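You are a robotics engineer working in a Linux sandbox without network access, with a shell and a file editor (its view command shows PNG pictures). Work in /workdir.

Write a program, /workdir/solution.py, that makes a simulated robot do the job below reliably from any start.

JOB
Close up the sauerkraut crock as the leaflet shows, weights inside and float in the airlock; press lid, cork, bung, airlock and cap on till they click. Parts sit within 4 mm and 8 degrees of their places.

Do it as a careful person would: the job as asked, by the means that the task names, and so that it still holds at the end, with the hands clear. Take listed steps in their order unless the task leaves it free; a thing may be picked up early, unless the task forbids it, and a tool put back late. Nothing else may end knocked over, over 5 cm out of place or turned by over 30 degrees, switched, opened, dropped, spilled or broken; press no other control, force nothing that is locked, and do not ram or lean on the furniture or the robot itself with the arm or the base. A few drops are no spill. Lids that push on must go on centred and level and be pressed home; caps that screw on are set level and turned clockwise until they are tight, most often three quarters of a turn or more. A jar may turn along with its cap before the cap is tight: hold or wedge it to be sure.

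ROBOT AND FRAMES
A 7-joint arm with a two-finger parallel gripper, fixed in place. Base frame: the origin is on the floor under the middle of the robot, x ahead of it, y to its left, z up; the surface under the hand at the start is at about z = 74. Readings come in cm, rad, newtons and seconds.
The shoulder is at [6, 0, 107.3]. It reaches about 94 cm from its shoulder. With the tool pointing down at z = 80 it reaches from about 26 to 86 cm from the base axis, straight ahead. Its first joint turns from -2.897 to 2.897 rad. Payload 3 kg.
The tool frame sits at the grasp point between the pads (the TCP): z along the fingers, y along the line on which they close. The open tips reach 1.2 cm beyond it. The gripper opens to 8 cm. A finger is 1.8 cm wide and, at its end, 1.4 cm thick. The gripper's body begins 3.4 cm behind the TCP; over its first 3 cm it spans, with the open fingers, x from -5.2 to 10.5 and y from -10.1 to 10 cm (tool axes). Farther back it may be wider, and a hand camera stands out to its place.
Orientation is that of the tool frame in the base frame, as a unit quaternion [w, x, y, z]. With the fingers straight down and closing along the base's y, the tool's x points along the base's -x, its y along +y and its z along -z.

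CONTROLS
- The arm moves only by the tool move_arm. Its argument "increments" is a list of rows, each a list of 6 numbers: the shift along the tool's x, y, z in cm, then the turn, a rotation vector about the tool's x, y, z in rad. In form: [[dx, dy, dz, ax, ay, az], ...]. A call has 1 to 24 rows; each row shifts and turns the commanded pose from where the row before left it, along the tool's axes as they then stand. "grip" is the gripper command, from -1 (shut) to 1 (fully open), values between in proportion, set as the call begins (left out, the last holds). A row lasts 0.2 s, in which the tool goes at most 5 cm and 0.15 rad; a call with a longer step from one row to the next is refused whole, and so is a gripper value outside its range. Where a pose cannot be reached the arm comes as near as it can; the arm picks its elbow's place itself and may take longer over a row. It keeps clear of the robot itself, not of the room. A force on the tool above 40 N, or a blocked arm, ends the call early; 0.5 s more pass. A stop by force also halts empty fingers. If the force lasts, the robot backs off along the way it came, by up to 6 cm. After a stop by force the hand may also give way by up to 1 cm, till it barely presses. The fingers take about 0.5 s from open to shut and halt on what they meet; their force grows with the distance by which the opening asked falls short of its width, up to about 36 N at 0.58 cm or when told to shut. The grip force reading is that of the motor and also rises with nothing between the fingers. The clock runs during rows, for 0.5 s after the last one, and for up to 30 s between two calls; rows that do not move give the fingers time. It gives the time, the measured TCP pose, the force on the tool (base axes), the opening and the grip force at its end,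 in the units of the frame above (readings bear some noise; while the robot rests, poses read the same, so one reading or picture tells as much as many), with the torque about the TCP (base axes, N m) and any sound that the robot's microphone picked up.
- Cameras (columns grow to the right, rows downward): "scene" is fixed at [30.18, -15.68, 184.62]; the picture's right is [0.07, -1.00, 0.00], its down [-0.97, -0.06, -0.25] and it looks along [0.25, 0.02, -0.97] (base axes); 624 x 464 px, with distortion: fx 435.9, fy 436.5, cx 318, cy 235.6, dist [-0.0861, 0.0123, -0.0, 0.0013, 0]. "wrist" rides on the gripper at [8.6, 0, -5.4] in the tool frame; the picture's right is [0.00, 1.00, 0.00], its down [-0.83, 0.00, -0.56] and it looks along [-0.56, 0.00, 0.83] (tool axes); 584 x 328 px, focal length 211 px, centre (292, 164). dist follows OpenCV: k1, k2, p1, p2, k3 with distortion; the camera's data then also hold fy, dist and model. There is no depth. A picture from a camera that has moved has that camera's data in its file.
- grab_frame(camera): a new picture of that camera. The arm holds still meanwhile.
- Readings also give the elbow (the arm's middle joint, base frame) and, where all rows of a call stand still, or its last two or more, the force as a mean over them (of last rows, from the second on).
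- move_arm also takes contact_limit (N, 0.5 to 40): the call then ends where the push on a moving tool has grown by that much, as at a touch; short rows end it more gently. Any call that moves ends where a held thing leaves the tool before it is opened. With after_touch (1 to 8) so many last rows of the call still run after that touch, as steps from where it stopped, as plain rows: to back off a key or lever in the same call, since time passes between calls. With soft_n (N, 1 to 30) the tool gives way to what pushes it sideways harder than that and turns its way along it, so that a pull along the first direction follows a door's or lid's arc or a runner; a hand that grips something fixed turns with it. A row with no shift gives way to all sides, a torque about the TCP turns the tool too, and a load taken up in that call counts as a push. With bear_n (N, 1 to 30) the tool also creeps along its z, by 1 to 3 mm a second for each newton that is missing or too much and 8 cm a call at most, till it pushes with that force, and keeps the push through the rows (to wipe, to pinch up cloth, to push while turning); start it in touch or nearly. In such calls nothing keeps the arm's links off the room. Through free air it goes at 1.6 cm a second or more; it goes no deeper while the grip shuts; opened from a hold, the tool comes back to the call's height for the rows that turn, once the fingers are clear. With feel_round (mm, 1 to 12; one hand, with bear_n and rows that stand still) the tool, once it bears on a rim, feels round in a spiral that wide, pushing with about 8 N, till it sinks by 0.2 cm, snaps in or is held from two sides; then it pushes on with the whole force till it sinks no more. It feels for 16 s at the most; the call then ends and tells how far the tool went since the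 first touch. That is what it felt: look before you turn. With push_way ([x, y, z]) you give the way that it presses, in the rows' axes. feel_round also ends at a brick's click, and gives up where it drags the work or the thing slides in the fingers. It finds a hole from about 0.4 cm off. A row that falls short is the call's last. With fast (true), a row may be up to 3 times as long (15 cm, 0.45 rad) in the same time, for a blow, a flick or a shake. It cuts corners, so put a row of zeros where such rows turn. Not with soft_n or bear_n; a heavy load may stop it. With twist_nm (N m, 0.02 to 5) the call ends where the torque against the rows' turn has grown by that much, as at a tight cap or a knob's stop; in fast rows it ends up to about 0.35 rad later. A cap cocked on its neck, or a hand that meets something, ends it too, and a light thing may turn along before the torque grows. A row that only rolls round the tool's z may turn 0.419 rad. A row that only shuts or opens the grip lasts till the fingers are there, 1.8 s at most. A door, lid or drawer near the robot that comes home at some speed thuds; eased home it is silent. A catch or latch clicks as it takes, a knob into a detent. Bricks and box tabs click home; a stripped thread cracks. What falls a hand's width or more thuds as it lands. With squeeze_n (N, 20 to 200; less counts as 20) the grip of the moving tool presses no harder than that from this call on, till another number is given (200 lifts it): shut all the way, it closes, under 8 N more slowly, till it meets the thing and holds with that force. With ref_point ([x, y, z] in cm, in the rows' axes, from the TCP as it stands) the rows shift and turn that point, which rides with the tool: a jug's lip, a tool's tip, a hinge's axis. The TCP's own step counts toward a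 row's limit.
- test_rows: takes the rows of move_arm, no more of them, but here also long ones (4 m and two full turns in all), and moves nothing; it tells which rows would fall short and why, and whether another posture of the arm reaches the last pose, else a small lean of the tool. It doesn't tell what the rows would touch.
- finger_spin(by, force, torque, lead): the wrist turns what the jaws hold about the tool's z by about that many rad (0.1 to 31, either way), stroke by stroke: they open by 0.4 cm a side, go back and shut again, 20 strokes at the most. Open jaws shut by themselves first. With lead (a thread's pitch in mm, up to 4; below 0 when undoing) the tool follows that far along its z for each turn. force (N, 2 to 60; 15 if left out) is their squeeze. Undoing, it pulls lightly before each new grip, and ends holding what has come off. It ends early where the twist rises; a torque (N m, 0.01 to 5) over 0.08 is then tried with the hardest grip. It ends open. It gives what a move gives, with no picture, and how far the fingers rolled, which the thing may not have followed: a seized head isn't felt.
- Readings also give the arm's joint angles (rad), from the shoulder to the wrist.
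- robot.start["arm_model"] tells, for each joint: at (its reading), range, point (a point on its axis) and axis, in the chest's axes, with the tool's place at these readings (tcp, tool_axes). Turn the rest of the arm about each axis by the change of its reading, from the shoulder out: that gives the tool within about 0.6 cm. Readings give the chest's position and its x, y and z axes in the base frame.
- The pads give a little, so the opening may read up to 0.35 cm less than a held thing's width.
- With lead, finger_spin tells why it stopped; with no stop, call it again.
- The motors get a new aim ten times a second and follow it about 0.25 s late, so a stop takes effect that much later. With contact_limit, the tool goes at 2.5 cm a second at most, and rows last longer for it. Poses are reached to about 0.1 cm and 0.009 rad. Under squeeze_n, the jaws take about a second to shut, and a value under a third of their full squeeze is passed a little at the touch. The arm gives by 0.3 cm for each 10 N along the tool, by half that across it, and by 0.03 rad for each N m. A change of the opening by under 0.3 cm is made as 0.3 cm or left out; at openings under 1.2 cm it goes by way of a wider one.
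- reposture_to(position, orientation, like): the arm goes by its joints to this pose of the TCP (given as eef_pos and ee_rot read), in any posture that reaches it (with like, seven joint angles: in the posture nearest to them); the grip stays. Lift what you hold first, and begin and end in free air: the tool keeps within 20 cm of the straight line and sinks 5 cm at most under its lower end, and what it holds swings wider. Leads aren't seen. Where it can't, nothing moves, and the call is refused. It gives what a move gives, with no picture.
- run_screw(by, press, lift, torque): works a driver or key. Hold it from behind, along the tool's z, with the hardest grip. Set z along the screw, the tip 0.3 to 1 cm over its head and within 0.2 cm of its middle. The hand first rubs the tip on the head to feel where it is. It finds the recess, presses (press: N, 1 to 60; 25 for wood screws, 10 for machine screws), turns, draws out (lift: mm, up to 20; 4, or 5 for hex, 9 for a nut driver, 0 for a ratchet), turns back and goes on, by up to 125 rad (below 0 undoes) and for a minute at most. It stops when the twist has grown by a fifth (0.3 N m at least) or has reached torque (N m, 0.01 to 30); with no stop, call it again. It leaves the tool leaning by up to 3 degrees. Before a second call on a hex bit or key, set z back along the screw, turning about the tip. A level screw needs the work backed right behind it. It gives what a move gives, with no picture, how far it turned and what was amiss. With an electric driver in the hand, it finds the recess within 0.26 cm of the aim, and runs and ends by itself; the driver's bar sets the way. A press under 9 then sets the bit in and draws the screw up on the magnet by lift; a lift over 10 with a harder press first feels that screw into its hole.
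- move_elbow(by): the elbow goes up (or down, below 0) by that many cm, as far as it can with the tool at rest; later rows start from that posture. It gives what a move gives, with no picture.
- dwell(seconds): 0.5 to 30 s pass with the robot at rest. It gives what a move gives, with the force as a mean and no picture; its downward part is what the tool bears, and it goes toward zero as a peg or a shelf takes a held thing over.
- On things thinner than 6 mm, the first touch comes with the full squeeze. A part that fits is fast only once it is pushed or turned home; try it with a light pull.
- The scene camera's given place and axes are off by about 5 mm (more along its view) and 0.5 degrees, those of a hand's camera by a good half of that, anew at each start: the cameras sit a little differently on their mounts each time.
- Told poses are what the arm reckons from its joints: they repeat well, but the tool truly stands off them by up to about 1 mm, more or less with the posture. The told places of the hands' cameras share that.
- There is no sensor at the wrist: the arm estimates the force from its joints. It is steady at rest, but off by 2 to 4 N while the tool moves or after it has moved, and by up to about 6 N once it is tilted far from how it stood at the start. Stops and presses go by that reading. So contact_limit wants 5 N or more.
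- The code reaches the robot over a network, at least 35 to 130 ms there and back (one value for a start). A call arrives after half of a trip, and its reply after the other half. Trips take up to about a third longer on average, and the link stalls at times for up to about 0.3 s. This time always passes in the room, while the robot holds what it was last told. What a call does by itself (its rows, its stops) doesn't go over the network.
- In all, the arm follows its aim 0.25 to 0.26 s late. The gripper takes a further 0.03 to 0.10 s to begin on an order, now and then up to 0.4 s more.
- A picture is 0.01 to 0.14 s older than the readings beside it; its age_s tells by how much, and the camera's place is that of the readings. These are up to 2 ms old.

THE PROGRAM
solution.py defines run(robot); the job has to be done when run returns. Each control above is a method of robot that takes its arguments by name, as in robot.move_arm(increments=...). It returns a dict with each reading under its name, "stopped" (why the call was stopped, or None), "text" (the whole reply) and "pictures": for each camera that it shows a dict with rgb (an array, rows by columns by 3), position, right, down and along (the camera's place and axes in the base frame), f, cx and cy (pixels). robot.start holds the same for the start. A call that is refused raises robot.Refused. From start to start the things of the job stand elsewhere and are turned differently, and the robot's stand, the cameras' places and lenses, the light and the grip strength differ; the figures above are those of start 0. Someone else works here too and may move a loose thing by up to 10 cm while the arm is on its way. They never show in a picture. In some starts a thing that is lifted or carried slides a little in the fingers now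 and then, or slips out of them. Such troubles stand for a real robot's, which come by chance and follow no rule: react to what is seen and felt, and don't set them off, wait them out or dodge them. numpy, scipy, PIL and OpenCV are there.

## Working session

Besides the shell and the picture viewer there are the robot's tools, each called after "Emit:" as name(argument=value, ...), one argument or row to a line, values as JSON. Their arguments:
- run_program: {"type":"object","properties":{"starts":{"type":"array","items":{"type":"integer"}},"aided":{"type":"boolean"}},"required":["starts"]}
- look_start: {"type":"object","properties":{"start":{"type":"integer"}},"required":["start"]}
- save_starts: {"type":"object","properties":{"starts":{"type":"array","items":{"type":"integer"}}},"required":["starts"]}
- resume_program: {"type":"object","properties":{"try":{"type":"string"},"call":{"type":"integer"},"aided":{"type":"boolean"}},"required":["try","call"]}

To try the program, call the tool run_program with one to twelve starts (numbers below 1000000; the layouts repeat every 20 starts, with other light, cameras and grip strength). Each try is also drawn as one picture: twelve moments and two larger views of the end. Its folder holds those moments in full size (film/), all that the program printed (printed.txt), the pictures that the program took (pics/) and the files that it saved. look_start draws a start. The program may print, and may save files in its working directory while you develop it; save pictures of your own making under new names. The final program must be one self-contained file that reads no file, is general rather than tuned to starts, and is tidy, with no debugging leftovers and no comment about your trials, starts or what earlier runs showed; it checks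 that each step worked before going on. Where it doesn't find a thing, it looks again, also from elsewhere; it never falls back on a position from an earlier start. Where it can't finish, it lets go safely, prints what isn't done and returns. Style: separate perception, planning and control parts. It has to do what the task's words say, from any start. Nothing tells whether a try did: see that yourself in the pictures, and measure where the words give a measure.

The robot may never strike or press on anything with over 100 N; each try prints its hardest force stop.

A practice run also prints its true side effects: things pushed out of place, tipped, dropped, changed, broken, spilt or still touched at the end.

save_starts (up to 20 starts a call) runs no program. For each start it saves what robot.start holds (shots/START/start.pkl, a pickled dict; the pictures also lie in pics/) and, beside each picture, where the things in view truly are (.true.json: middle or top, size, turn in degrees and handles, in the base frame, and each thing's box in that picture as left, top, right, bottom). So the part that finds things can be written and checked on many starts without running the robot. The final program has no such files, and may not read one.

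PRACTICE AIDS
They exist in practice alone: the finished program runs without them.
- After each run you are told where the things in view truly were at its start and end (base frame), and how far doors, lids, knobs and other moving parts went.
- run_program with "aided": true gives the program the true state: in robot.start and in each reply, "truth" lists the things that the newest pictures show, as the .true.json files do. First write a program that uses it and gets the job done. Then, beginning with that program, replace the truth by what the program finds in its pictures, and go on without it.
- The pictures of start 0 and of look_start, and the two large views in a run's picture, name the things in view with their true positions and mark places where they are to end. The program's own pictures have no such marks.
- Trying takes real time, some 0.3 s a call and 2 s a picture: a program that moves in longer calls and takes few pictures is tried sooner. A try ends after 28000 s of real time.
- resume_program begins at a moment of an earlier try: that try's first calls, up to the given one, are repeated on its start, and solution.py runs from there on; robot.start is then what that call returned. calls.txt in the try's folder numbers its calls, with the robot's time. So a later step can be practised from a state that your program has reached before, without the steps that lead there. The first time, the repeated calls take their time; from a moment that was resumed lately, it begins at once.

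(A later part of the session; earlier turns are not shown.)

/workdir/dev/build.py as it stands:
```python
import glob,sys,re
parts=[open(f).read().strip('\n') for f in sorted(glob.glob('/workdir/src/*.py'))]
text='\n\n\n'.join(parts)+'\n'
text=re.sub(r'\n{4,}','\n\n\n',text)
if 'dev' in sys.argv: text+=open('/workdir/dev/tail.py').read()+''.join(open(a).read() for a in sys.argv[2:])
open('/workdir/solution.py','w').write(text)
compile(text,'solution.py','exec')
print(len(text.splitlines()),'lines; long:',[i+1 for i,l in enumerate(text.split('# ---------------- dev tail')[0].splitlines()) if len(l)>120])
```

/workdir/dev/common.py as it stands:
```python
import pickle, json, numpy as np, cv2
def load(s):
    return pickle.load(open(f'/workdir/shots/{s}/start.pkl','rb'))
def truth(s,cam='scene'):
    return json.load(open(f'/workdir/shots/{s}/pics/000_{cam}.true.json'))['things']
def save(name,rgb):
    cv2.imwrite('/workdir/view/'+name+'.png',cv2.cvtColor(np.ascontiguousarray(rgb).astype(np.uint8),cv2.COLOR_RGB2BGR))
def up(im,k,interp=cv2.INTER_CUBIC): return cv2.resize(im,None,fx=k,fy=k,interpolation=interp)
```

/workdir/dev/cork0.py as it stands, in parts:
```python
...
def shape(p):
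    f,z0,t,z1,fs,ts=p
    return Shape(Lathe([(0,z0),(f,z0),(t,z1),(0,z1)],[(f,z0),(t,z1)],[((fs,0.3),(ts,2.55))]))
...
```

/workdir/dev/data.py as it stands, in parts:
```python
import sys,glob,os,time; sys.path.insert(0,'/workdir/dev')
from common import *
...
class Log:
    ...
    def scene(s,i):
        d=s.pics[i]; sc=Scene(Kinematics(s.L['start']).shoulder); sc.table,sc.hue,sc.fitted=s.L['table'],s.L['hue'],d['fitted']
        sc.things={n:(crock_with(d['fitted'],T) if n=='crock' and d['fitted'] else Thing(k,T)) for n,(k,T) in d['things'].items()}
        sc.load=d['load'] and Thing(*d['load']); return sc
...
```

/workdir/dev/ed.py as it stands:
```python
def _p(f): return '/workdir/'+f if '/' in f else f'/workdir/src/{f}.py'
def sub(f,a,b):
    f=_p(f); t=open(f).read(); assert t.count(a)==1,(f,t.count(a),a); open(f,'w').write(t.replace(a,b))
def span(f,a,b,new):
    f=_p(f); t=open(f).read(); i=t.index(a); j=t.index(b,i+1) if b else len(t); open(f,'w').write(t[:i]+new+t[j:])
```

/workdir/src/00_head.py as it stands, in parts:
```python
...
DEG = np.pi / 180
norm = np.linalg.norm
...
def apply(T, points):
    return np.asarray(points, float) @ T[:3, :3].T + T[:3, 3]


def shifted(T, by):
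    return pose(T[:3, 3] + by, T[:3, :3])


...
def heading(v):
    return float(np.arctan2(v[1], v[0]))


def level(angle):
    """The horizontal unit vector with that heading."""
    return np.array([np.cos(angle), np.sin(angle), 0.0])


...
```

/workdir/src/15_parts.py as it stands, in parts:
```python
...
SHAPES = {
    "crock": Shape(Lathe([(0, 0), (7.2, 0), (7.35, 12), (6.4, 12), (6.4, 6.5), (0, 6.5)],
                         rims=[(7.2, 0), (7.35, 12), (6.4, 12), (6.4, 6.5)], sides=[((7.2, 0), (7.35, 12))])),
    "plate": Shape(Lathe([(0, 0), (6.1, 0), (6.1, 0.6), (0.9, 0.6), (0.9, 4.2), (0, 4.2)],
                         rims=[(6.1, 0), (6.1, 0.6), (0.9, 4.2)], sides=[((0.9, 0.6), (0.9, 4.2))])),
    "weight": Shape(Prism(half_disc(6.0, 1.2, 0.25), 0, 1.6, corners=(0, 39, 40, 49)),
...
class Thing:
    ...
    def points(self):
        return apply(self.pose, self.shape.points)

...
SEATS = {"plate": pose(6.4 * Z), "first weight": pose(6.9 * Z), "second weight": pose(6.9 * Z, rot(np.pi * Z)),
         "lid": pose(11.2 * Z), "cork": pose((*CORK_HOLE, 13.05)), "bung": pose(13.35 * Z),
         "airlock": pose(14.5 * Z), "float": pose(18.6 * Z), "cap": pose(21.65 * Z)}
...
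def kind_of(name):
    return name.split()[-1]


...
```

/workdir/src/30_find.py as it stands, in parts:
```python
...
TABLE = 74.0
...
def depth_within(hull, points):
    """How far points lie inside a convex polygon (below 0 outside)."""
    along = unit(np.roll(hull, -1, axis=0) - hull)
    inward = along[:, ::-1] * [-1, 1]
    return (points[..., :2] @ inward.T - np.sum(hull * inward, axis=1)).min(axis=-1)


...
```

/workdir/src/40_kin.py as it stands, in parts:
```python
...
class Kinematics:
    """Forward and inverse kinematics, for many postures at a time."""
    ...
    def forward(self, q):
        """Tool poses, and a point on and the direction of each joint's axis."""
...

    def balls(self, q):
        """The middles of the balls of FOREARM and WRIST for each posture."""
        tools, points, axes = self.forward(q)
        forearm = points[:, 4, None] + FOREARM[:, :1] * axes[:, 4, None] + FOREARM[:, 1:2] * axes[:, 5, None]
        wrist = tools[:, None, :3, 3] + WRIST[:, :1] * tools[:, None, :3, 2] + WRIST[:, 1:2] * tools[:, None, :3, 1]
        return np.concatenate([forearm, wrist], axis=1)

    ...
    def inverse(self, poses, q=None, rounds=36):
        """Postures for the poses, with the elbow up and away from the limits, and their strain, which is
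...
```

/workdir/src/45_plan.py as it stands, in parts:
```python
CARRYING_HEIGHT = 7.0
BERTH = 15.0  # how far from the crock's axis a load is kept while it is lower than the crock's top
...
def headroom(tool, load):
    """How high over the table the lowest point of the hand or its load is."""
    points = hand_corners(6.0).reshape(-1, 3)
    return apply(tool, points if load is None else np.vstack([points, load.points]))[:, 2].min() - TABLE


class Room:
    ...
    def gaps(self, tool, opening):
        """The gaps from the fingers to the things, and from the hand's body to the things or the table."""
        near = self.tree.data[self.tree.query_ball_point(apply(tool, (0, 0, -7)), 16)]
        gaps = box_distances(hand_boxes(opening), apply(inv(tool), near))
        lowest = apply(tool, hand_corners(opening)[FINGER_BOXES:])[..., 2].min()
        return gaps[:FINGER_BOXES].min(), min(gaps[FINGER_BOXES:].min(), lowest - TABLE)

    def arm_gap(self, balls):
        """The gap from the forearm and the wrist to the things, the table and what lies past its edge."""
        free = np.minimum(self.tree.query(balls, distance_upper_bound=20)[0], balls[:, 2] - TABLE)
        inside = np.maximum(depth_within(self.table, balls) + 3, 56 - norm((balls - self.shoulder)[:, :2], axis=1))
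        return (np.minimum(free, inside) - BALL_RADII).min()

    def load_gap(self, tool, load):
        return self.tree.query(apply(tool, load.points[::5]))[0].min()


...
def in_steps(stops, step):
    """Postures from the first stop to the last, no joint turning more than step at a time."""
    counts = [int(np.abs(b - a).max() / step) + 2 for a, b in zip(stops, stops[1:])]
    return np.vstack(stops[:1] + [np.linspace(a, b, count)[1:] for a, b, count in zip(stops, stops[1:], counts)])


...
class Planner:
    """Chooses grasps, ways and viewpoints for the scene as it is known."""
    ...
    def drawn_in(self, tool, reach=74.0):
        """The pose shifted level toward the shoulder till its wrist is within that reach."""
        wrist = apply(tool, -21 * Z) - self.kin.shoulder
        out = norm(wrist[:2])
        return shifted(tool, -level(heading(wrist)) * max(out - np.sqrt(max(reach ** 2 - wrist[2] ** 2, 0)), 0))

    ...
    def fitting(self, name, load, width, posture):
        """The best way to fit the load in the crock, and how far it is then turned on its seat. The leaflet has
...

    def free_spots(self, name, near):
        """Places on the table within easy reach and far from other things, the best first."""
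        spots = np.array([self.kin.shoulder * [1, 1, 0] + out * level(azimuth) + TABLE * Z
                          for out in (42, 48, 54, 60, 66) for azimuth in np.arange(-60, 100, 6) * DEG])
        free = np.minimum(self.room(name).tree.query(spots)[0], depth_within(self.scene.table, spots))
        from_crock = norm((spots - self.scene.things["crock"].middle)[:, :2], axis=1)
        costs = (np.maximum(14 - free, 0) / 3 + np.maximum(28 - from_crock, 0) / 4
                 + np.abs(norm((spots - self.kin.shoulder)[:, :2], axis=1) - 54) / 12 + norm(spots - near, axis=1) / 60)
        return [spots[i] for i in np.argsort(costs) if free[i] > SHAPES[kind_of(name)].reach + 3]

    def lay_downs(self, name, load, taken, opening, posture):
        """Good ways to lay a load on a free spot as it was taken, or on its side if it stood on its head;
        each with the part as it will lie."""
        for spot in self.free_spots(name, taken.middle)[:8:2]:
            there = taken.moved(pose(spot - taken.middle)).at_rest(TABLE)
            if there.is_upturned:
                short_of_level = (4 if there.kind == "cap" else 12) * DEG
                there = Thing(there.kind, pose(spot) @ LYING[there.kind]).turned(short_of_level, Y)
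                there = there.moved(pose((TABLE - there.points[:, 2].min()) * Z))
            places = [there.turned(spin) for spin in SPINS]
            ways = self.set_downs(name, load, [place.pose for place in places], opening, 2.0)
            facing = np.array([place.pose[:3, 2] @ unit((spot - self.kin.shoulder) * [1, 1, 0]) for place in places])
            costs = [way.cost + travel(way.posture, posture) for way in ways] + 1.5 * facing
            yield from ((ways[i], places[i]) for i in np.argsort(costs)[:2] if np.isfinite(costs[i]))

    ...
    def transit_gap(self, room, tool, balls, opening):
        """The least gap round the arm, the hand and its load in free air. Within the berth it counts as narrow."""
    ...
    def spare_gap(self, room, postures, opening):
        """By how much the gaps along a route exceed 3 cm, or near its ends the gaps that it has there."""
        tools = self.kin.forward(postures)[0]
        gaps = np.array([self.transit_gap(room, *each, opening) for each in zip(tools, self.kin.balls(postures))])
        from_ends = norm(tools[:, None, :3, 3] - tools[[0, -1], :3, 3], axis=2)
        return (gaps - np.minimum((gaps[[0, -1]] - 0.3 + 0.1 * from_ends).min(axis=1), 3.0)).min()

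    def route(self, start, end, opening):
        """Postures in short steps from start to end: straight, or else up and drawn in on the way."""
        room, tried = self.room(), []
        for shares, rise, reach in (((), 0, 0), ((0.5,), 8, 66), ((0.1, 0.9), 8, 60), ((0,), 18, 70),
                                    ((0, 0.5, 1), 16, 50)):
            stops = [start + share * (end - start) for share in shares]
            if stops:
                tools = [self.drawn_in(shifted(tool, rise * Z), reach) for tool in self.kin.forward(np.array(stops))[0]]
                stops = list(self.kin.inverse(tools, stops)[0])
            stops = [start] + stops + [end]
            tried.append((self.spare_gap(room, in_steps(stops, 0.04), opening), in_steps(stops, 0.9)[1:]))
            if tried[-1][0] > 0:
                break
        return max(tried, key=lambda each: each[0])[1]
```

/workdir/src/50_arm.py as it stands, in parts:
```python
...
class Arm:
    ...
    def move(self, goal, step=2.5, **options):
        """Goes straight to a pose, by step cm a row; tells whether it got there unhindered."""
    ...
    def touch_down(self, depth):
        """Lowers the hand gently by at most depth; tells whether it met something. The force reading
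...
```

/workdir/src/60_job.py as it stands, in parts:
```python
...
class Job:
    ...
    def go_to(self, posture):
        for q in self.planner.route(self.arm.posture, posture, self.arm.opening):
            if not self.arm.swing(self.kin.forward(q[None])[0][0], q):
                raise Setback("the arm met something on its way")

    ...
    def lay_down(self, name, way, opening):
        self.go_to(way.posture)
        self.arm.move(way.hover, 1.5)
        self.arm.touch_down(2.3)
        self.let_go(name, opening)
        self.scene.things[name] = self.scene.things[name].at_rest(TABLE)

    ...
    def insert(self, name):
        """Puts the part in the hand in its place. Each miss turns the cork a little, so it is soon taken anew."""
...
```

```bash
cd /workdir && cp -r src /tmp/src_before_low && cat > /tmp/e.py <<'E'
import sys; sys.path.insert(0,'/workdir/dev')
from ed import *
span('45_plan','    def route(self',None,'''    def lowest(self, room, posture, place, opening):
        """The posture that holds the load over a place as low as there is room, turned as in the given one."""
        load, tool = self.scene.load, self.kin.forward(posture[None])[0][0]
        tool = shifted(tool, (place - apply(tool, load.middle)) * [1, 1, 0] - headroom(tool, load) * Z)
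        tools = [shifted(tool, (CARRYING_HEIGHT + more) * Z) for more in range(0, 22, 3)]
        q, strains = self.kin.inverse(tools, posture)
        free = (each for each, tool, balls, strain in zip(q, tools, self.kin.balls(q), strains)
                if np.isfinite(strain) and self.transit_gap(room, tool, balls, opening) > 3.4)
        return next(free, posture)

    def low_stops(self, room, start, end, opening):
        """Stops that keep the load low, so that it can't fall far; bound for the crock, it rises at the berth."""
        load, crock = self.scene.load, self.scene.things["crock"].middle
        first, last = (apply(tool, load.middle) for tool in self.kin.forward(np.array([start, end]))[0])
        berth = BERTH + load.shape.reach + 3.5
        is_bound = norm((last - crock)[:2]) < berth
        gate = crock + berth * level(heading(first - crock)) if is_bound else last
        count = int(max(np.abs(end - start).max() / 0.6, norm((gate - first)[:2]) / 20)) + 1
        stops = [self.lowest(room, start + share * (end - start), first + share * (gate - first), opening)
                 for share in np.arange(1, count + 1) / count]
        if not is_bound:
            return stops[:-1]
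        tool = self.kin.forward(stops[-1][None])[0][0]
        return stops + list(self.kin.inverse([shifted(tool, (last - apply(tool, load.middle)) * Z)], stops[-1])[0])

    def detours(self, room, start, end, opening):
        """The stops to be tried on the way from start to end: low with a load, else straight, else up and drawn in."""
        if self.scene.load:
            yield self.low_stops(room, start, end, opening)
        yield []
        for shares, rise, reach in (((0.5,), 8, 66), ((0.1, 0.9), 8, 60), ((0,), 18, 70), ((0, 0.5, 1), 16, 50)):
            stops = start + np.outer(shares, end - start)
            tools = [self.drawn_in(shifted(tool, rise * Z), reach) for tool in self.kin.forward(stops)[0]]
            yield list(self.kin.inverse(tools, stops)[0])

    def route(self, start, end, opening):
        """Postures in short steps from start to end, by the first detour that is free or else the freest."""
        room, tried = self.room(), []
        for stops in self.detours(room, start, end, opening):
            stops = [start] + stops + [end]
            tried.append((self.spare_gap(room, in_steps(stops, 0.04), opening), in_steps(stops, 0.9)[1:]))
            if tried[-1][0] > 0:
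                break
        return max(tried, key=lambda each: each[0])[1]

''')
E
python /tmp/e.py; cd dev; cat > low.py <<'E'
import sys,re; sys.path.insert(0,'/workdir/dev')
from data import *
R=collections.defaultdict(list)
def measure(pl,stops):
    T=pl.kin.forward(in_steps(stops,0.03))[0]; ld=pl.scene.load
    P=np.array([apply(t,ld.middle) for t in T]); d=norm(np.diff(P,axis=0),axis=1); h=np.array([apply(t,ld.points[::7])[:,2].min() for t in T])[1:]-74
    return d.sum(),d[h>12].sum(),h.max()
for p in sorted(glob.glob('/workdir/runs/034_start*'))+sorted(glob.glob('/workdir/runs/033_start*'))[4:]:
    L=Log(p); kin=Kinematics(L.L['start']); prev=None
    for i,d in enumerate(L.pics):
        if d['load'] and not prev:
            sc=L.scene(i); name=list(SEATS)[len(sc.fitted)]; pl=Planner(kin,L.cam,sc)
            q=kin.inverse([d['tool']])[0][0]
            way,_=pl.fitting(name,sc.load,d['w'],q)
            room=pl.room(); t0=time.time(); res=[]
            for k,st in enumerate(pl.detours(room,q,way.posture,d['w'])):
                st=[q]+st+[way.posture]; g=pl.spare_gap(room,in_steps(st,0.04),d['w']); res.append((g,st))
                if g>0 and k: break
            old=max(res[1:],key=lambda r:r[0]); new=res[0] if res[0][0]>0 else old
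            dist=norm((apply(d['tool'],sc.load.middle)-sc.things['crock'].middle)[:2])
            R[kind_of(name)].append((res[0][0]>0,*measure(pl,old[1]),*measure(pl,new[1]),len(new[1])-1,time.time()-t0))
            if name=='airlock': print(p[-2:],'d %.0f dq %.1f gap %.1f old gap %.1f'%(dist,np.abs(q-way.posture).max(),res[0][0],old[0]),np.round(R['airlock'][-1][1:8]))
        prev=d['load']
for k,v in R.items(): print(k,len(v),np.mean(v,0).round(2))
E
python low.py
```

```text
74 d 52 dq 2.2 gap 0.3 old gap 0.2 [60. 49. 21. 66. 32. 20.  6.]
75 d 33 dq 2.1 gap 0.3 old gap 0.5 [71. 66. 36. 46. 32. 20.  6.]
76 d 33 dq 1.4 gap 0.1 old gap 0.5 [81. 77. 36. 46. 31. 20.  5.]
77 d 37 dq 1.5 gap -0.1 old gap 0.5 [75. 70. 36. 75. 70. 36.  4.]
78 d 42 dq 1.8 gap 0.2 old gap 0.5 [82. 78. 36. 55. 32. 20.  6.]
79 d 32 dq 1.8 gap -0.3 old gap 0.5 [68. 64. 36. 68. 64. 36.  4.]
80 d 49 dq 1.5 gap -1.5 old gap 0.5 [92. 87. 36. 92. 87. 36.  4.]
81 d 34 dq 1.9 gap 0.1 old gap 0.5 [69. 64. 36. 49. 31. 20.  6.]
82 d 46 dq 2.4 gap 0.4 old gap 0.5 [93. 87. 36. 59. 32. 20.  7.]
83 d 40 dq 2.5 gap 0.3 old gap 0.3 [59. 54. 25. 54. 31. 20.  7.]
84 d 30 dq 1.8 gap 0.1 old gap 0.5 [69. 65. 36. 47. 32. 20.  6.]
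85 d 20 dq 2.2 gap -1.5 old gap 0.4 [22. 22. 26. 22. 22. 26.  2.]
66 d 26 dq 1.6 gap 0.2 old gap 0.5 [72. 67. 36. 42. 31. 20.  5.]
67 d 31 dq 0.5 gap 0.5 old gap 0.5 [47. 43. 25. 44. 31. 20.  3.]
68 d 34 dq 1.9 gap 0.3 old gap 0.5 [69. 64. 36. 49. 31. 21.  6.]
69 d 45 dq 1.8 gap -0.3 old gap 0.5 [81. 76. 36. 81. 76. 36.  4.]
70 d 34 dq 2.5 gap 0.3 old gap 0.5 [54. 50. 25. 57. 43. 25.  7.]
71 d 51 dq 2.1 gap 0.4 old gap 0.5 [62. 57. 25. 65. 32. 20.  6.]
72 d 30 dq 1.6 gap 0.0 old gap 0.5 [70. 65. 36. 46. 32. 20.  5.]
73 d 48 dq 1.5 gap -1.5 old gap 0.5 [107. 101.  36. 107. 101.  36.   4.]
plate 20 [ 0.5  31.98 29.26 19.34 30.63 25.04 15.76  2.25  0.18]
weight 40 [ 0.72 38.   33.06 19.72 38.06 27.82 15.89  3.52  0.21]
lid 20 [ 0.55 33.18 30.32 19.54 33.22 27.11 15.78  3.35  0.54]
cork 22 [ 0.91 56.4  51.06 28.53 48.15 31.08 20.61  5.82  0.41]
bung 21 [ 1.   46.67 40.06 23.59 46.06 28.28 19.43  3.76  0.14]
airlock 20 [ 0.7  70.23 65.31 32.4  58.43 43.69 24.44  5.15  0.47]
float 19 [ 0.68 45.17 41.23 29.28 42.49 31.56 26.75  3.05  0.15]
cap 19 [ 0.84 50.95 46.32 29.01 50.37 33.72 26.31  3.32  0.16]
```

```bash
cd /workdir/dev && cat > low2.py <<'E'
import sys,re; sys.path.insert(0,'/workdir/dev')
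from data import *
n=0
for p in sorted(glob.glob('/workdir/runs/034_start*'))+sorted(glob.glob('/workdir/runs/033_start*'))[4:8]:
    L=Log(p); kin=Kinematics(L.L['start']); prev=None
    for i,d in enumerate(L.pics):
        if d['load'] and not prev:
            sc=L.scene(i); name=list(SEATS)[len(sc.fitted)]; pl=Planner(kin,L.cam,sc); w=d['w']
            q=kin.inverse([d['tool']])[0][0]
            way,_=pl.fitting(name,sc.load,w,q); room=pl.room()
            st=[q]+pl.low_stops(room,q,way.posture,w)+[way.posture]; Q=in_steps(st,0.04); g=pl.spare_gap(room,Q,w); n+=1
            if g<=0:
                T=kin.forward(Q)[0]; B=kin.balls(Q); gaps=np.array([pl.transit_gap(room,t,b,w) for t,b in zip(T,B)])
                fe=norm(T[:,None,:3,3]-T[[0,-1],:3,3],axis=2); k=(gaps-np.minimum((gaps[[0,-1]]-.3+.1*fe).min(1),3)).argmin()
                seg=sum(min(np.flatnonzero(np.abs(Q-s).max(1)<1e-9))<=k for s in st)
                cr=sc.things['crock']; dd=lambda t:norm((apply(t,sc.load.middle)-cr.middle)[:2])
                print(p[-2:],name[:7],'%.1f'%g,f'seg {seg}/{len(st)-1}','d0 %.0f d %.0f'%(dd(T[0]),dd(T[k])),np.round([*room.gaps(T[k],w),room.arm_gap(B[k]),headroom(T[k],sc.load)/2,room.load_gap(T[k],sc.load),headroom(T[k],sc.load)-cr.shape.height],1))
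        prev=d['load']
print(n)
E
python low2.py
```

```text
74 float -0.5 seg 6/7 d0 25 d 19 [ 9.   9.  13.9  8.2 11.4 -6. ]
74 cap -1.5 seg 1/3 d0 16 d 16 [ 9.   9.  15.1 11.4 10.9  0.2]
75 plate -1.5 seg 1/3 d0 17 d 20 [9.  9.  9.7 6.5 6.3 1. ]
75 lid -1.2 seg 2/4 d0 21 d 25 [ 9.   9.  12.2  6.2  9.8  0.4]
76 plate -1.5 seg 1/3 d0 19 d 21 [ 9.   9.  15.3  6.5  7.7  0.9]
76 second  -0.0 seg 3/5 d0 23 d 25 [ 9.   9.  15.1  7.  12.4  2. ]
76 lid -0.7 seg 4/6 d0 19 d 25 [ 9.   9.  14.9  6.8 10.4  1.7]
77 second  -2.1 seg 5/7 d0 39 d 12 [ 4.1  7.  12.9  6.3  0.9  0.7]
77 cork -0.3 seg 4/6 d0 19 d 19 [ 9.   9.  11.5  6.9 11.2 -1. ]
77 airlock -0.1 seg 3/5 d0 37 d 25 [  9.    9.   11.4   2.9  14.7 -10.4]
78 plate -1.3 seg 2/4 d0 21 d 23 [ 9.   9.  16.   6.8 10.   1.6]
79 second  -1.2 seg 4/6 d0 16 d 24 [ 9.   9.  14.9  6.6 10.5  1.3]
79 airlock -0.3 seg 3/5 d0 32 d 24 [  7.8   7.4  13.3   2.7   8.3 -10.8]
79 float -0.2 seg 3/4 d0 29 d 20 [ 9.   9.  12.3  8.2 11.6 -6.2]
80 airlock -1.5 seg 2/5 d0 49 d 19 [ 8.3 11.3 15.9  4.7  8.1 -6.9]
81 plate -1.5 seg 2/4 d0 19 d 23 [ 9.   9.  12.3  6.7  9.5  1.3]
81 second  -0.5 seg 4/6 d0 20 d 24 [ 9.   9.  10.6  7.3 11.7  2.5]
81 lid -1.5 seg 2/4 d0 20 d 24 [9.  9.  9.2 6.5 9.1 0.9]
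82 plate -1.5 seg 1/3 d0 22 d 23 [ 9.   9.  15.1  6.6  9.5  1.3]
82 second  -0.6 seg 2/4 d0 20 d 24 [10.7  6.1 10.3  7.2  5.7  2.4]
82 lid -1.5 seg 1/3 d0 20 d 22 [ 9.   9.  15.1  6.7  7.4  1.5]
83 plate -1.0 seg 1/3 d0 23 d 23 [ 9.   9.  16.4  6.5 10.1  1. ]
83 lid -0.7 seg 4/6 d0 19 d 25 [ 9.   9.  16.3  7.  10.6  2. ]
84 plate -1.5 seg 1/3 d0 19 d 21 [ 9.   9.  15.6  6.5  7.3  1. ]
84 second  -0.2 seg 7/9 d0 19 d 25 [ 9.   9.  14.8  7.4 11.6  2.7]
85 second  -1.2 seg 2/4 d0 20 d 24 [ 9.   9.  14.5  6.9 11.8  1.8]
85 lid -1.5 seg 1/3 d0 21 d 23 [ 9.   9.  14.3  6.6  8.3  1.1]
85 airlock -1.5 seg 3/6 d0 20 d 6 [ 5.2  7.3 13.4  8.7  4.8  1.2]
66 float -1.5 seg 1/3 d0 16 d 17 [ 9.   9.  11.3 12.  13.9  1.4]
67 cap -1.5 seg 1/3 d0 15 d 16 [ 9.   9.  12.5 11.  11.3 -0.6]
68 first w -0.3 seg 2/4 d0 24 d 24 [ 9.   9.  14.6  7.3 14.4  2.7]
68 lid -0.1 seg 5/7 d0 21 d 26 [ 9.   9.  13.9  6.9 11.   1.9]
68 float -1.5 seg 1/3 d0 15 d 15 [ 9.   9.  15.8 11.7 12.   0.9]
68 cap -0.5 seg 4/5 d0 31 d 20 [ 9.   9.  14.1  8.5 10.9 -5.4]
69 lid -0.2 seg 3/5 d0 24 d 25 [ 9.   9.  13.9  7.4 11.2  2.7]
69 cork -0.0 seg 1/4 d0 29 d 24 [ 7.4  9.  13.3  3.   7.2 -8.9]
69 airlock -0.3 seg 3/5 d0 45 d 26 [  9.    9.   12.    2.7  15.8 -10.8]
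69 float -1.4 seg 2/4 d0 14 d 18 [ 9.   9.  14.2 12.  13.3  1.6]
144
```

```bash
cd /workdir && cat > /tmp/e.py <<'E'
import sys; sys.path.insert(0,'/workdir/dev')
from ed import *
span('45_plan','    def lowest(self','    def route(self','''    def lowest(self, posture, place, opening):
        """The posture that holds the load over a place as low as there is room, turned as in the given one."""
        room, load, tool = self.room(), self.scene.load, self.kin.tool_at(posture)
        tool = shifted(tool, (place - apply(tool, load.middle)) * [1, 1, 0] - headroom(tool, load) * Z)
        tools = [shifted(tool, (CARRYING_HEIGHT + more) * Z) for more in range(1, 23, 3)]
        q, strains = self.kin.inverse(tools, posture)
        free = (each for each, tool, balls, strain in zip(q, tools, self.kin.balls(q), strains)
                if np.isfinite(strain) and self.transit_gap(room, tool, balls, opening) > 3.8)
        return next(free, posture)

    def low_stops(self, start, end, opening):
        """Stops that keep the load low, so that it can't fall far; bound for the crock, it rises at the berth."""
        load, crock = self.scene.load, self.scene.things["crock"].middle
        first, last = (apply(self.kin.tool_at(posture), load.middle) for posture in (start, end))
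        berth = BERTH + load.shape.reach + 4.5
        is_bound = norm((last - crock)[:2]) < BERTH
        gate = crock + berth * level(heading(first - crock)) if is_bound else last
        count = int(max(np.abs(end - start).max() / 0.6, norm((gate - first)[:2]) / 15)) + 1
        stops = [self.lowest(start + share * (end - start), first + share * (gate - first), opening)
                 for share in np.arange(1, count + 1) / count]
        if not is_bound:
            return stops[:-1]
        tool = self.kin.tool_at(stops[-1])
        return stops + list(self.kin.inverse([shifted(tool, (last - apply(tool, load.middle)) * Z)], stops[-1])[0])

    def detours(self, start, end, opening):
        """The stops to be tried between two postures: on low with a low load, else none, else up and drawn in."""
        if self.scene.load and headroom(self.kin.tool_at(start), self.scene.load) < CARRYING_HEIGHT + 4:
            yield self.low_stops(start, end, opening)
        yield []
        for shares, rise, reach in (((0.5,), 8, 66), ((0.1, 0.9), 8, 60), ((0,), 18, 70), ((0, 0.5, 1), 16, 50)):
            stops = start + np.outer(shares, end - start)
            tools = [self.drawn_in(shifted(tool, rise * Z), reach) for tool in self.kin.forward(stops)[0]]
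            yield list(self.kin.inverse(tools, stops)[0])

''')
sub('45_plan','self.detours(room, start','self.detours(start')
sub('40_kin','''    def balls(self, q):''','''    def tool_at(self, posture):
        return self.forward(posture[None])[0][0]

    def balls(self, q):''')
sub('60_job','self.kin.forward(q[None])[0][0]','self.kin.tool_at(q)')
sub('60_job','''        self.go_to(way.posture)
        self.arm.move(way.hover, 1.5)
        self.arm.touch_down(2.3)''','''        self.go_to(self.planner.lowest(way.posture, apply(way.hover, self.scene.load.middle), self.arm.opening))
        self.arm.move(way.hover, 1.5)
        self.arm.touch_down(2.3)''')
span('45_plan','    def free_spots(self','    def lay_downs','''    def free_spots(self, name, near):
        """Places on the table within easy reach and far from other things and from its edge, the best first."""
        spots = np.array([self.kin.shoulder * [1, 1, 0] + out * level(azimuth) + TABLE * Z
                          for out in (42, 48, 54, 60, 66) for azimuth in np.arange(-60, 100, 6) * DEG])
        from_edge = depth_within(self.scene.table, spots)
        free = np.minimum(self.room(name).tree.query(spots)[0], from_edge)
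        from_crock = norm((spots - self.scene.things["crock"].middle)[:, :2], axis=1)
        costs = (np.maximum(14 - free, 0) / 3 + np.maximum(28 - from_crock, 0) / 4 + np.maximum(28 - from_edge, 0) / 10
                 + np.abs(norm((spots - self.kin.shoulder)[:, :2], axis=1) - 54) / 12 + norm(spots - near, axis=1) / 60)
        return [spots[i] for i in np.argsort(costs) if free[i] > SHAPES[kind_of(name)].reach + 3]

''')
sub('dev/low.py','pl.detours(room,q,','pl.detours(q,')
sub('dev/low.py',"if g>0 and k: break","if g>0 and (k or len(st)==2): break")
sub('dev/low.py',"old=max(res[1:],key","old=max(res[1:] or res,key")
sub('dev/low2.py','pl.low_stops(room,q,','pl.low_stops(q,')
sub('dev/low2.py','            st=[q]+','            if headroom(d["tool"],sc.load)>11: prev=1; continue\n            st=[q]+')
E
python /tmp/e.py; cd dev; python low2.py; python low.py | tail -8
```

```text
75 airlock -1.5 seg 3/6 d0 33 d 20 [ 9.   9.   9.7  5.1  9.8 -6.1]
77 second  -1.5 seg 5/7 d0 39 d 23 [ 9.   9.  14.   5.1 10.8 -1.8]
80 airlock -1.5 seg 2/5 d0 49 d 21 [ 9.   9.  16.4  4.6  9.6 -7.1]
112
plate 20 [ 1.   31.98 29.26 19.34 30.63 25.66 15.78  2.25  0.14]
weight 40 [ 0.98 38.   33.06 19.72 36.9  27.76 15.88  3.15  0.17]
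lid 20 [ 0.95 33.18 30.32 19.54 32.01 26.91 16.13  3.    0.36]
cork 22 [ 0.86 56.4  51.06 28.53 45.41 29.32 20.27  5.5   0.4 ]
bung 21 [ 1.   46.67 40.06 23.59 45.54 29.45 19.46  3.81  0.13]
airlock 20 [ 0.8  70.23 65.31 32.4  56.47 40.82 23.06  5.2   0.46]
float 19 [ 1.   45.17 41.23 29.28 42.48 31.67 26.51  3.37  0.14]
cap 19 [ 1.   50.95 46.32 29.01 50.63 34.34 26.28  3.47  0.16]
```

```bash
cd /workdir/dev && for s in 034_start80 034_start84 032_start52; do echo $s; grep -B13 -m1 "missed it" ../runs/$s/trace.txt | grep -E "locate|\. |direct" | cut -c1-200; done; grep -B3 -A3 "passed its" ../runs/034_start78/trace.txt | cut -c1-200
```

```text
034_start80
  67  108.5     < direct_pick first weight (2s) 1.6 [ 0. 90.]
  68  111.5       . move 1 {'grip': -0.2} p [ 55.47 -37.22  90.85] F [ 1. -1.  0.] w 3.2  
  69  113.4       . repo 0  p [ 54.07 -39.42  90.55] F [-1.  0. -1.] w 3.2  
  70  115.1       . repo 0  p [ 53.   -42.09  90.73] F [ 1.  1. -0.] w 3.2  
  71  116.9       . move 6  p [ 53.06 -42.18  83.02] F [-1.  0.  1.] w 3.2  
  73  117.9       < locate first weight (0s) True at [ 53.   -42.08  75.6 ] err [0.   0.02 0.  ] tilt 0.0/0 yaw 24/24.0 sup [0.4  0.59] n [194, 404]
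  74  120.9       . move 11 {'contact_limit': 8} p [ 53.01 -42.03  77.73] F [-1. -1.  1.] w 3.2  
  75  122.5       . move 5 {'contact_limit': 8} p [ 52.99 -42.05  76.97] F [0. 2. 0.] w 3.2  
  76  123.4       . move 1 {'grip': -1.0, 'squeeze_n': 200} p [ 53.   -42.04  76.97] F [0. 1. 0.] w 0.0  
  77  124.4       . move 1 {'grip': -0.2} p [ 53.   -42.04  76.97] F [0. 1. 0.] w 3.2  
  78  126.3       . move 7  p [ 53.   -42.17  83.01] F [-2.  0. -0.] w 3.2  
034_start84
 105  167.8     < direct_pick second weight (0s) 1.3 [ 0. 90.]
 106  169.5       . move 1 {'grip': -0.2} p [73.61 -6.23 90.61] F [-0. -1. -0.] w 3.19  
 107  171.3       . repo 0  p [73.49 -9.   90.34] F [ 1. -0.  0.] w 3.19  
 108  173.1       . repo 0  p [ 74.01 -11.66  90.76] F [1. 1. 0.] w 3.19  
 109  174.9       . move 6  p [ 74.02 -11.67  83.1 ] F [ 0. -1.  0.] w 3.19  
 111  176.0       < locate second weight (0s) True at [ 74.   -11.62  75.6 ] err [-0.1   0.08  0.  ] tilt 0.0/0 yaw -114/-114.0 sup [0.47 0.59] n [194, 401]
 112  179.1       . move 11 {'contact_limit': 8} p [ 74.06 -11.61  77.75] F [ 0. -1.  1.] w 3.19  
 113  180.9       . move 6 {'contact_limit': 8} p [ 74.   -11.6   76.96] F [ 1. -1.  2.] w 3.19  
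 114  181.9       . move 1 {'grip': -1.0, 'squeeze_n': 200} p [ 74.   -11.59  76.95] F [ 1. -1.  2.] w 0.0  
 115  182.9       . move 1 {'grip': -0.2} p [ 74.   -11.6   76.95] F [ 1. -1.  2.] w 3.19  
 116  184.8       . move 7  p [ 73.93 -11.64  82.96] F [ 0.  1. -1.] w 3.19  
032_start52
 106  153.8     < direct_pick second weight (0s) 1.1 [ 0. 90.]
 107  156.1       . move 1 {'grip': -0.2} p [ 67.5  -22.54  90.73] F [-0.  1. -2.] w 3.16  
 108  157.8       . repo 0  p [ 69.89 -27.85  90.74] F [0. 0. 0.] w 3.16  
 109  159.6       . move 6  p [ 70.02 -27.9   83.04] F [ 3. -1. -2.] w 3.16  
 111  160.6       < locate second weight (0s) True at [ 69.97 -27.83  75.6 ] err [-0.03 -0.03  0.  ] tilt 0.0/0 yaw -1/-1.0 sup [0.38 0.58] n [193, 400]
 112  163.6       . move 11 {'contact_limit': 8} p [ 70.01 -27.88  77.78] F [ 1. -1. -1.] w 3.16  
 113  165.4       . move 6 {'contact_limit': 8} p [ 69.96 -27.9   76.97] F [ 1. -0. -1.] w 3.16  
 114  166.3       . move 1 {'grip': -1.0, 'squeeze_n': 200} p [ 69.96 -27.91  76.98] F [ 1. -0. -1.] w 0.0  
 115  167.4       . move 1 {'grip': -0.2} p [ 69.96 -27.91  76.98] F [ 1. -0. -1.] w 3.19  
 116  169.3       . move 7  p [ 69.93 -27.88  83.03] F [ 1.  0. -1.] w 3.19  
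 201  319.8       . move 20 {'contact_limit': 6} p [64.7  -4.88 88.55] F [0. 0. 1.] w 4.37 STOP in row 13: the force on the tool changed by  
 201  319.8       < note_touch (0s) [ 0.06 -0.07  0.18] rim 0.80 True
 201  319.8     > send_home lid
 202  321.1       . move 10 {'bear_n': 30} p [64.65 -4.85 88.23] F [-0.  0.  1.] w 4.37 STOP in row 4: the force on the tool passed its l ['heard: snap']
 202  321.1   < insert lid (3s) None left -0.14
 202  321.1   > let_go lid
 203  322.5     . move 1 {'grip': 0.32} p [64.65 -4.85 88.24] F [-1. -0.  0.] w 5.28  
```

```bash
cd /workdir/dev && for s in 034_start80 034_start84 032_start52; do echo $s; grep -A28 -m1 "missed it" ../runs/$s/trace.txt | grep -E "locate|weight at" | head -3| cut -c1-200; done; cd ..; python dev/build.py dev
```

```text
034_start80
  82  130.3         < locate first weight (0s) False at [ 53.   -42.08  75.6 ] err [4.1  3.12 0.  ] tilt 0.0/0 yaw 24/23.0 sup [-0.01] n [250]
  86  135.2         < locate first weight (0s) False at [ 53.   -42.08  75.6 ] err [4.1  3.12 0.  ] tilt 0.0/0 yaw 24/23.0 sup [0.03] n [288]
                first weight at [ 48.96 -45.17  75.6 ] err [0.06 0.03 0.  ] tilt 0.0/0 yaw 24/23.0
034_start84
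 121  190.3         < locate second weight (0s) False at [ 74.   -11.62  75.6 ] err [ 4.3  -3.02  0.  ] tilt 0.0/0 yaw -114/-113.0 sup [0.] n [194]
 124  193.4         < locate second weight (0s) False at [ 74.   -11.62  75.6 ] err [ 4.3  -3.02  0.  ] tilt 0.0/0 yaw -114/-113.0 sup [0.04] n [317]
                second weight at [69.75 -8.36 75.6 ] err [0.05 0.24 0.  ] tilt 0.0/0 yaw -111/-113.0
032_start52
 120  173.7         < locate second weight (0s) False at [ 69.97 -27.83  75.6 ] err [-5.43 -5.93  0.  ] tilt 0.0/0 yaw -1/-3.0 sup [0.01] n [193]
 123  176.5         < locate second weight (0s) False at [ 69.97 -27.83  75.6 ] err [-5.43 -5.93  0.  ] tilt 0.0/0 yaw -1/-3.0 sup [0.] n [309]
                second weight at [ 75.39 -21.91  75.6 ] err [-0.01 -0.01  0.  ] tilt 0.0/0 yaw -3/-3.0
2216 lines; long: []
```

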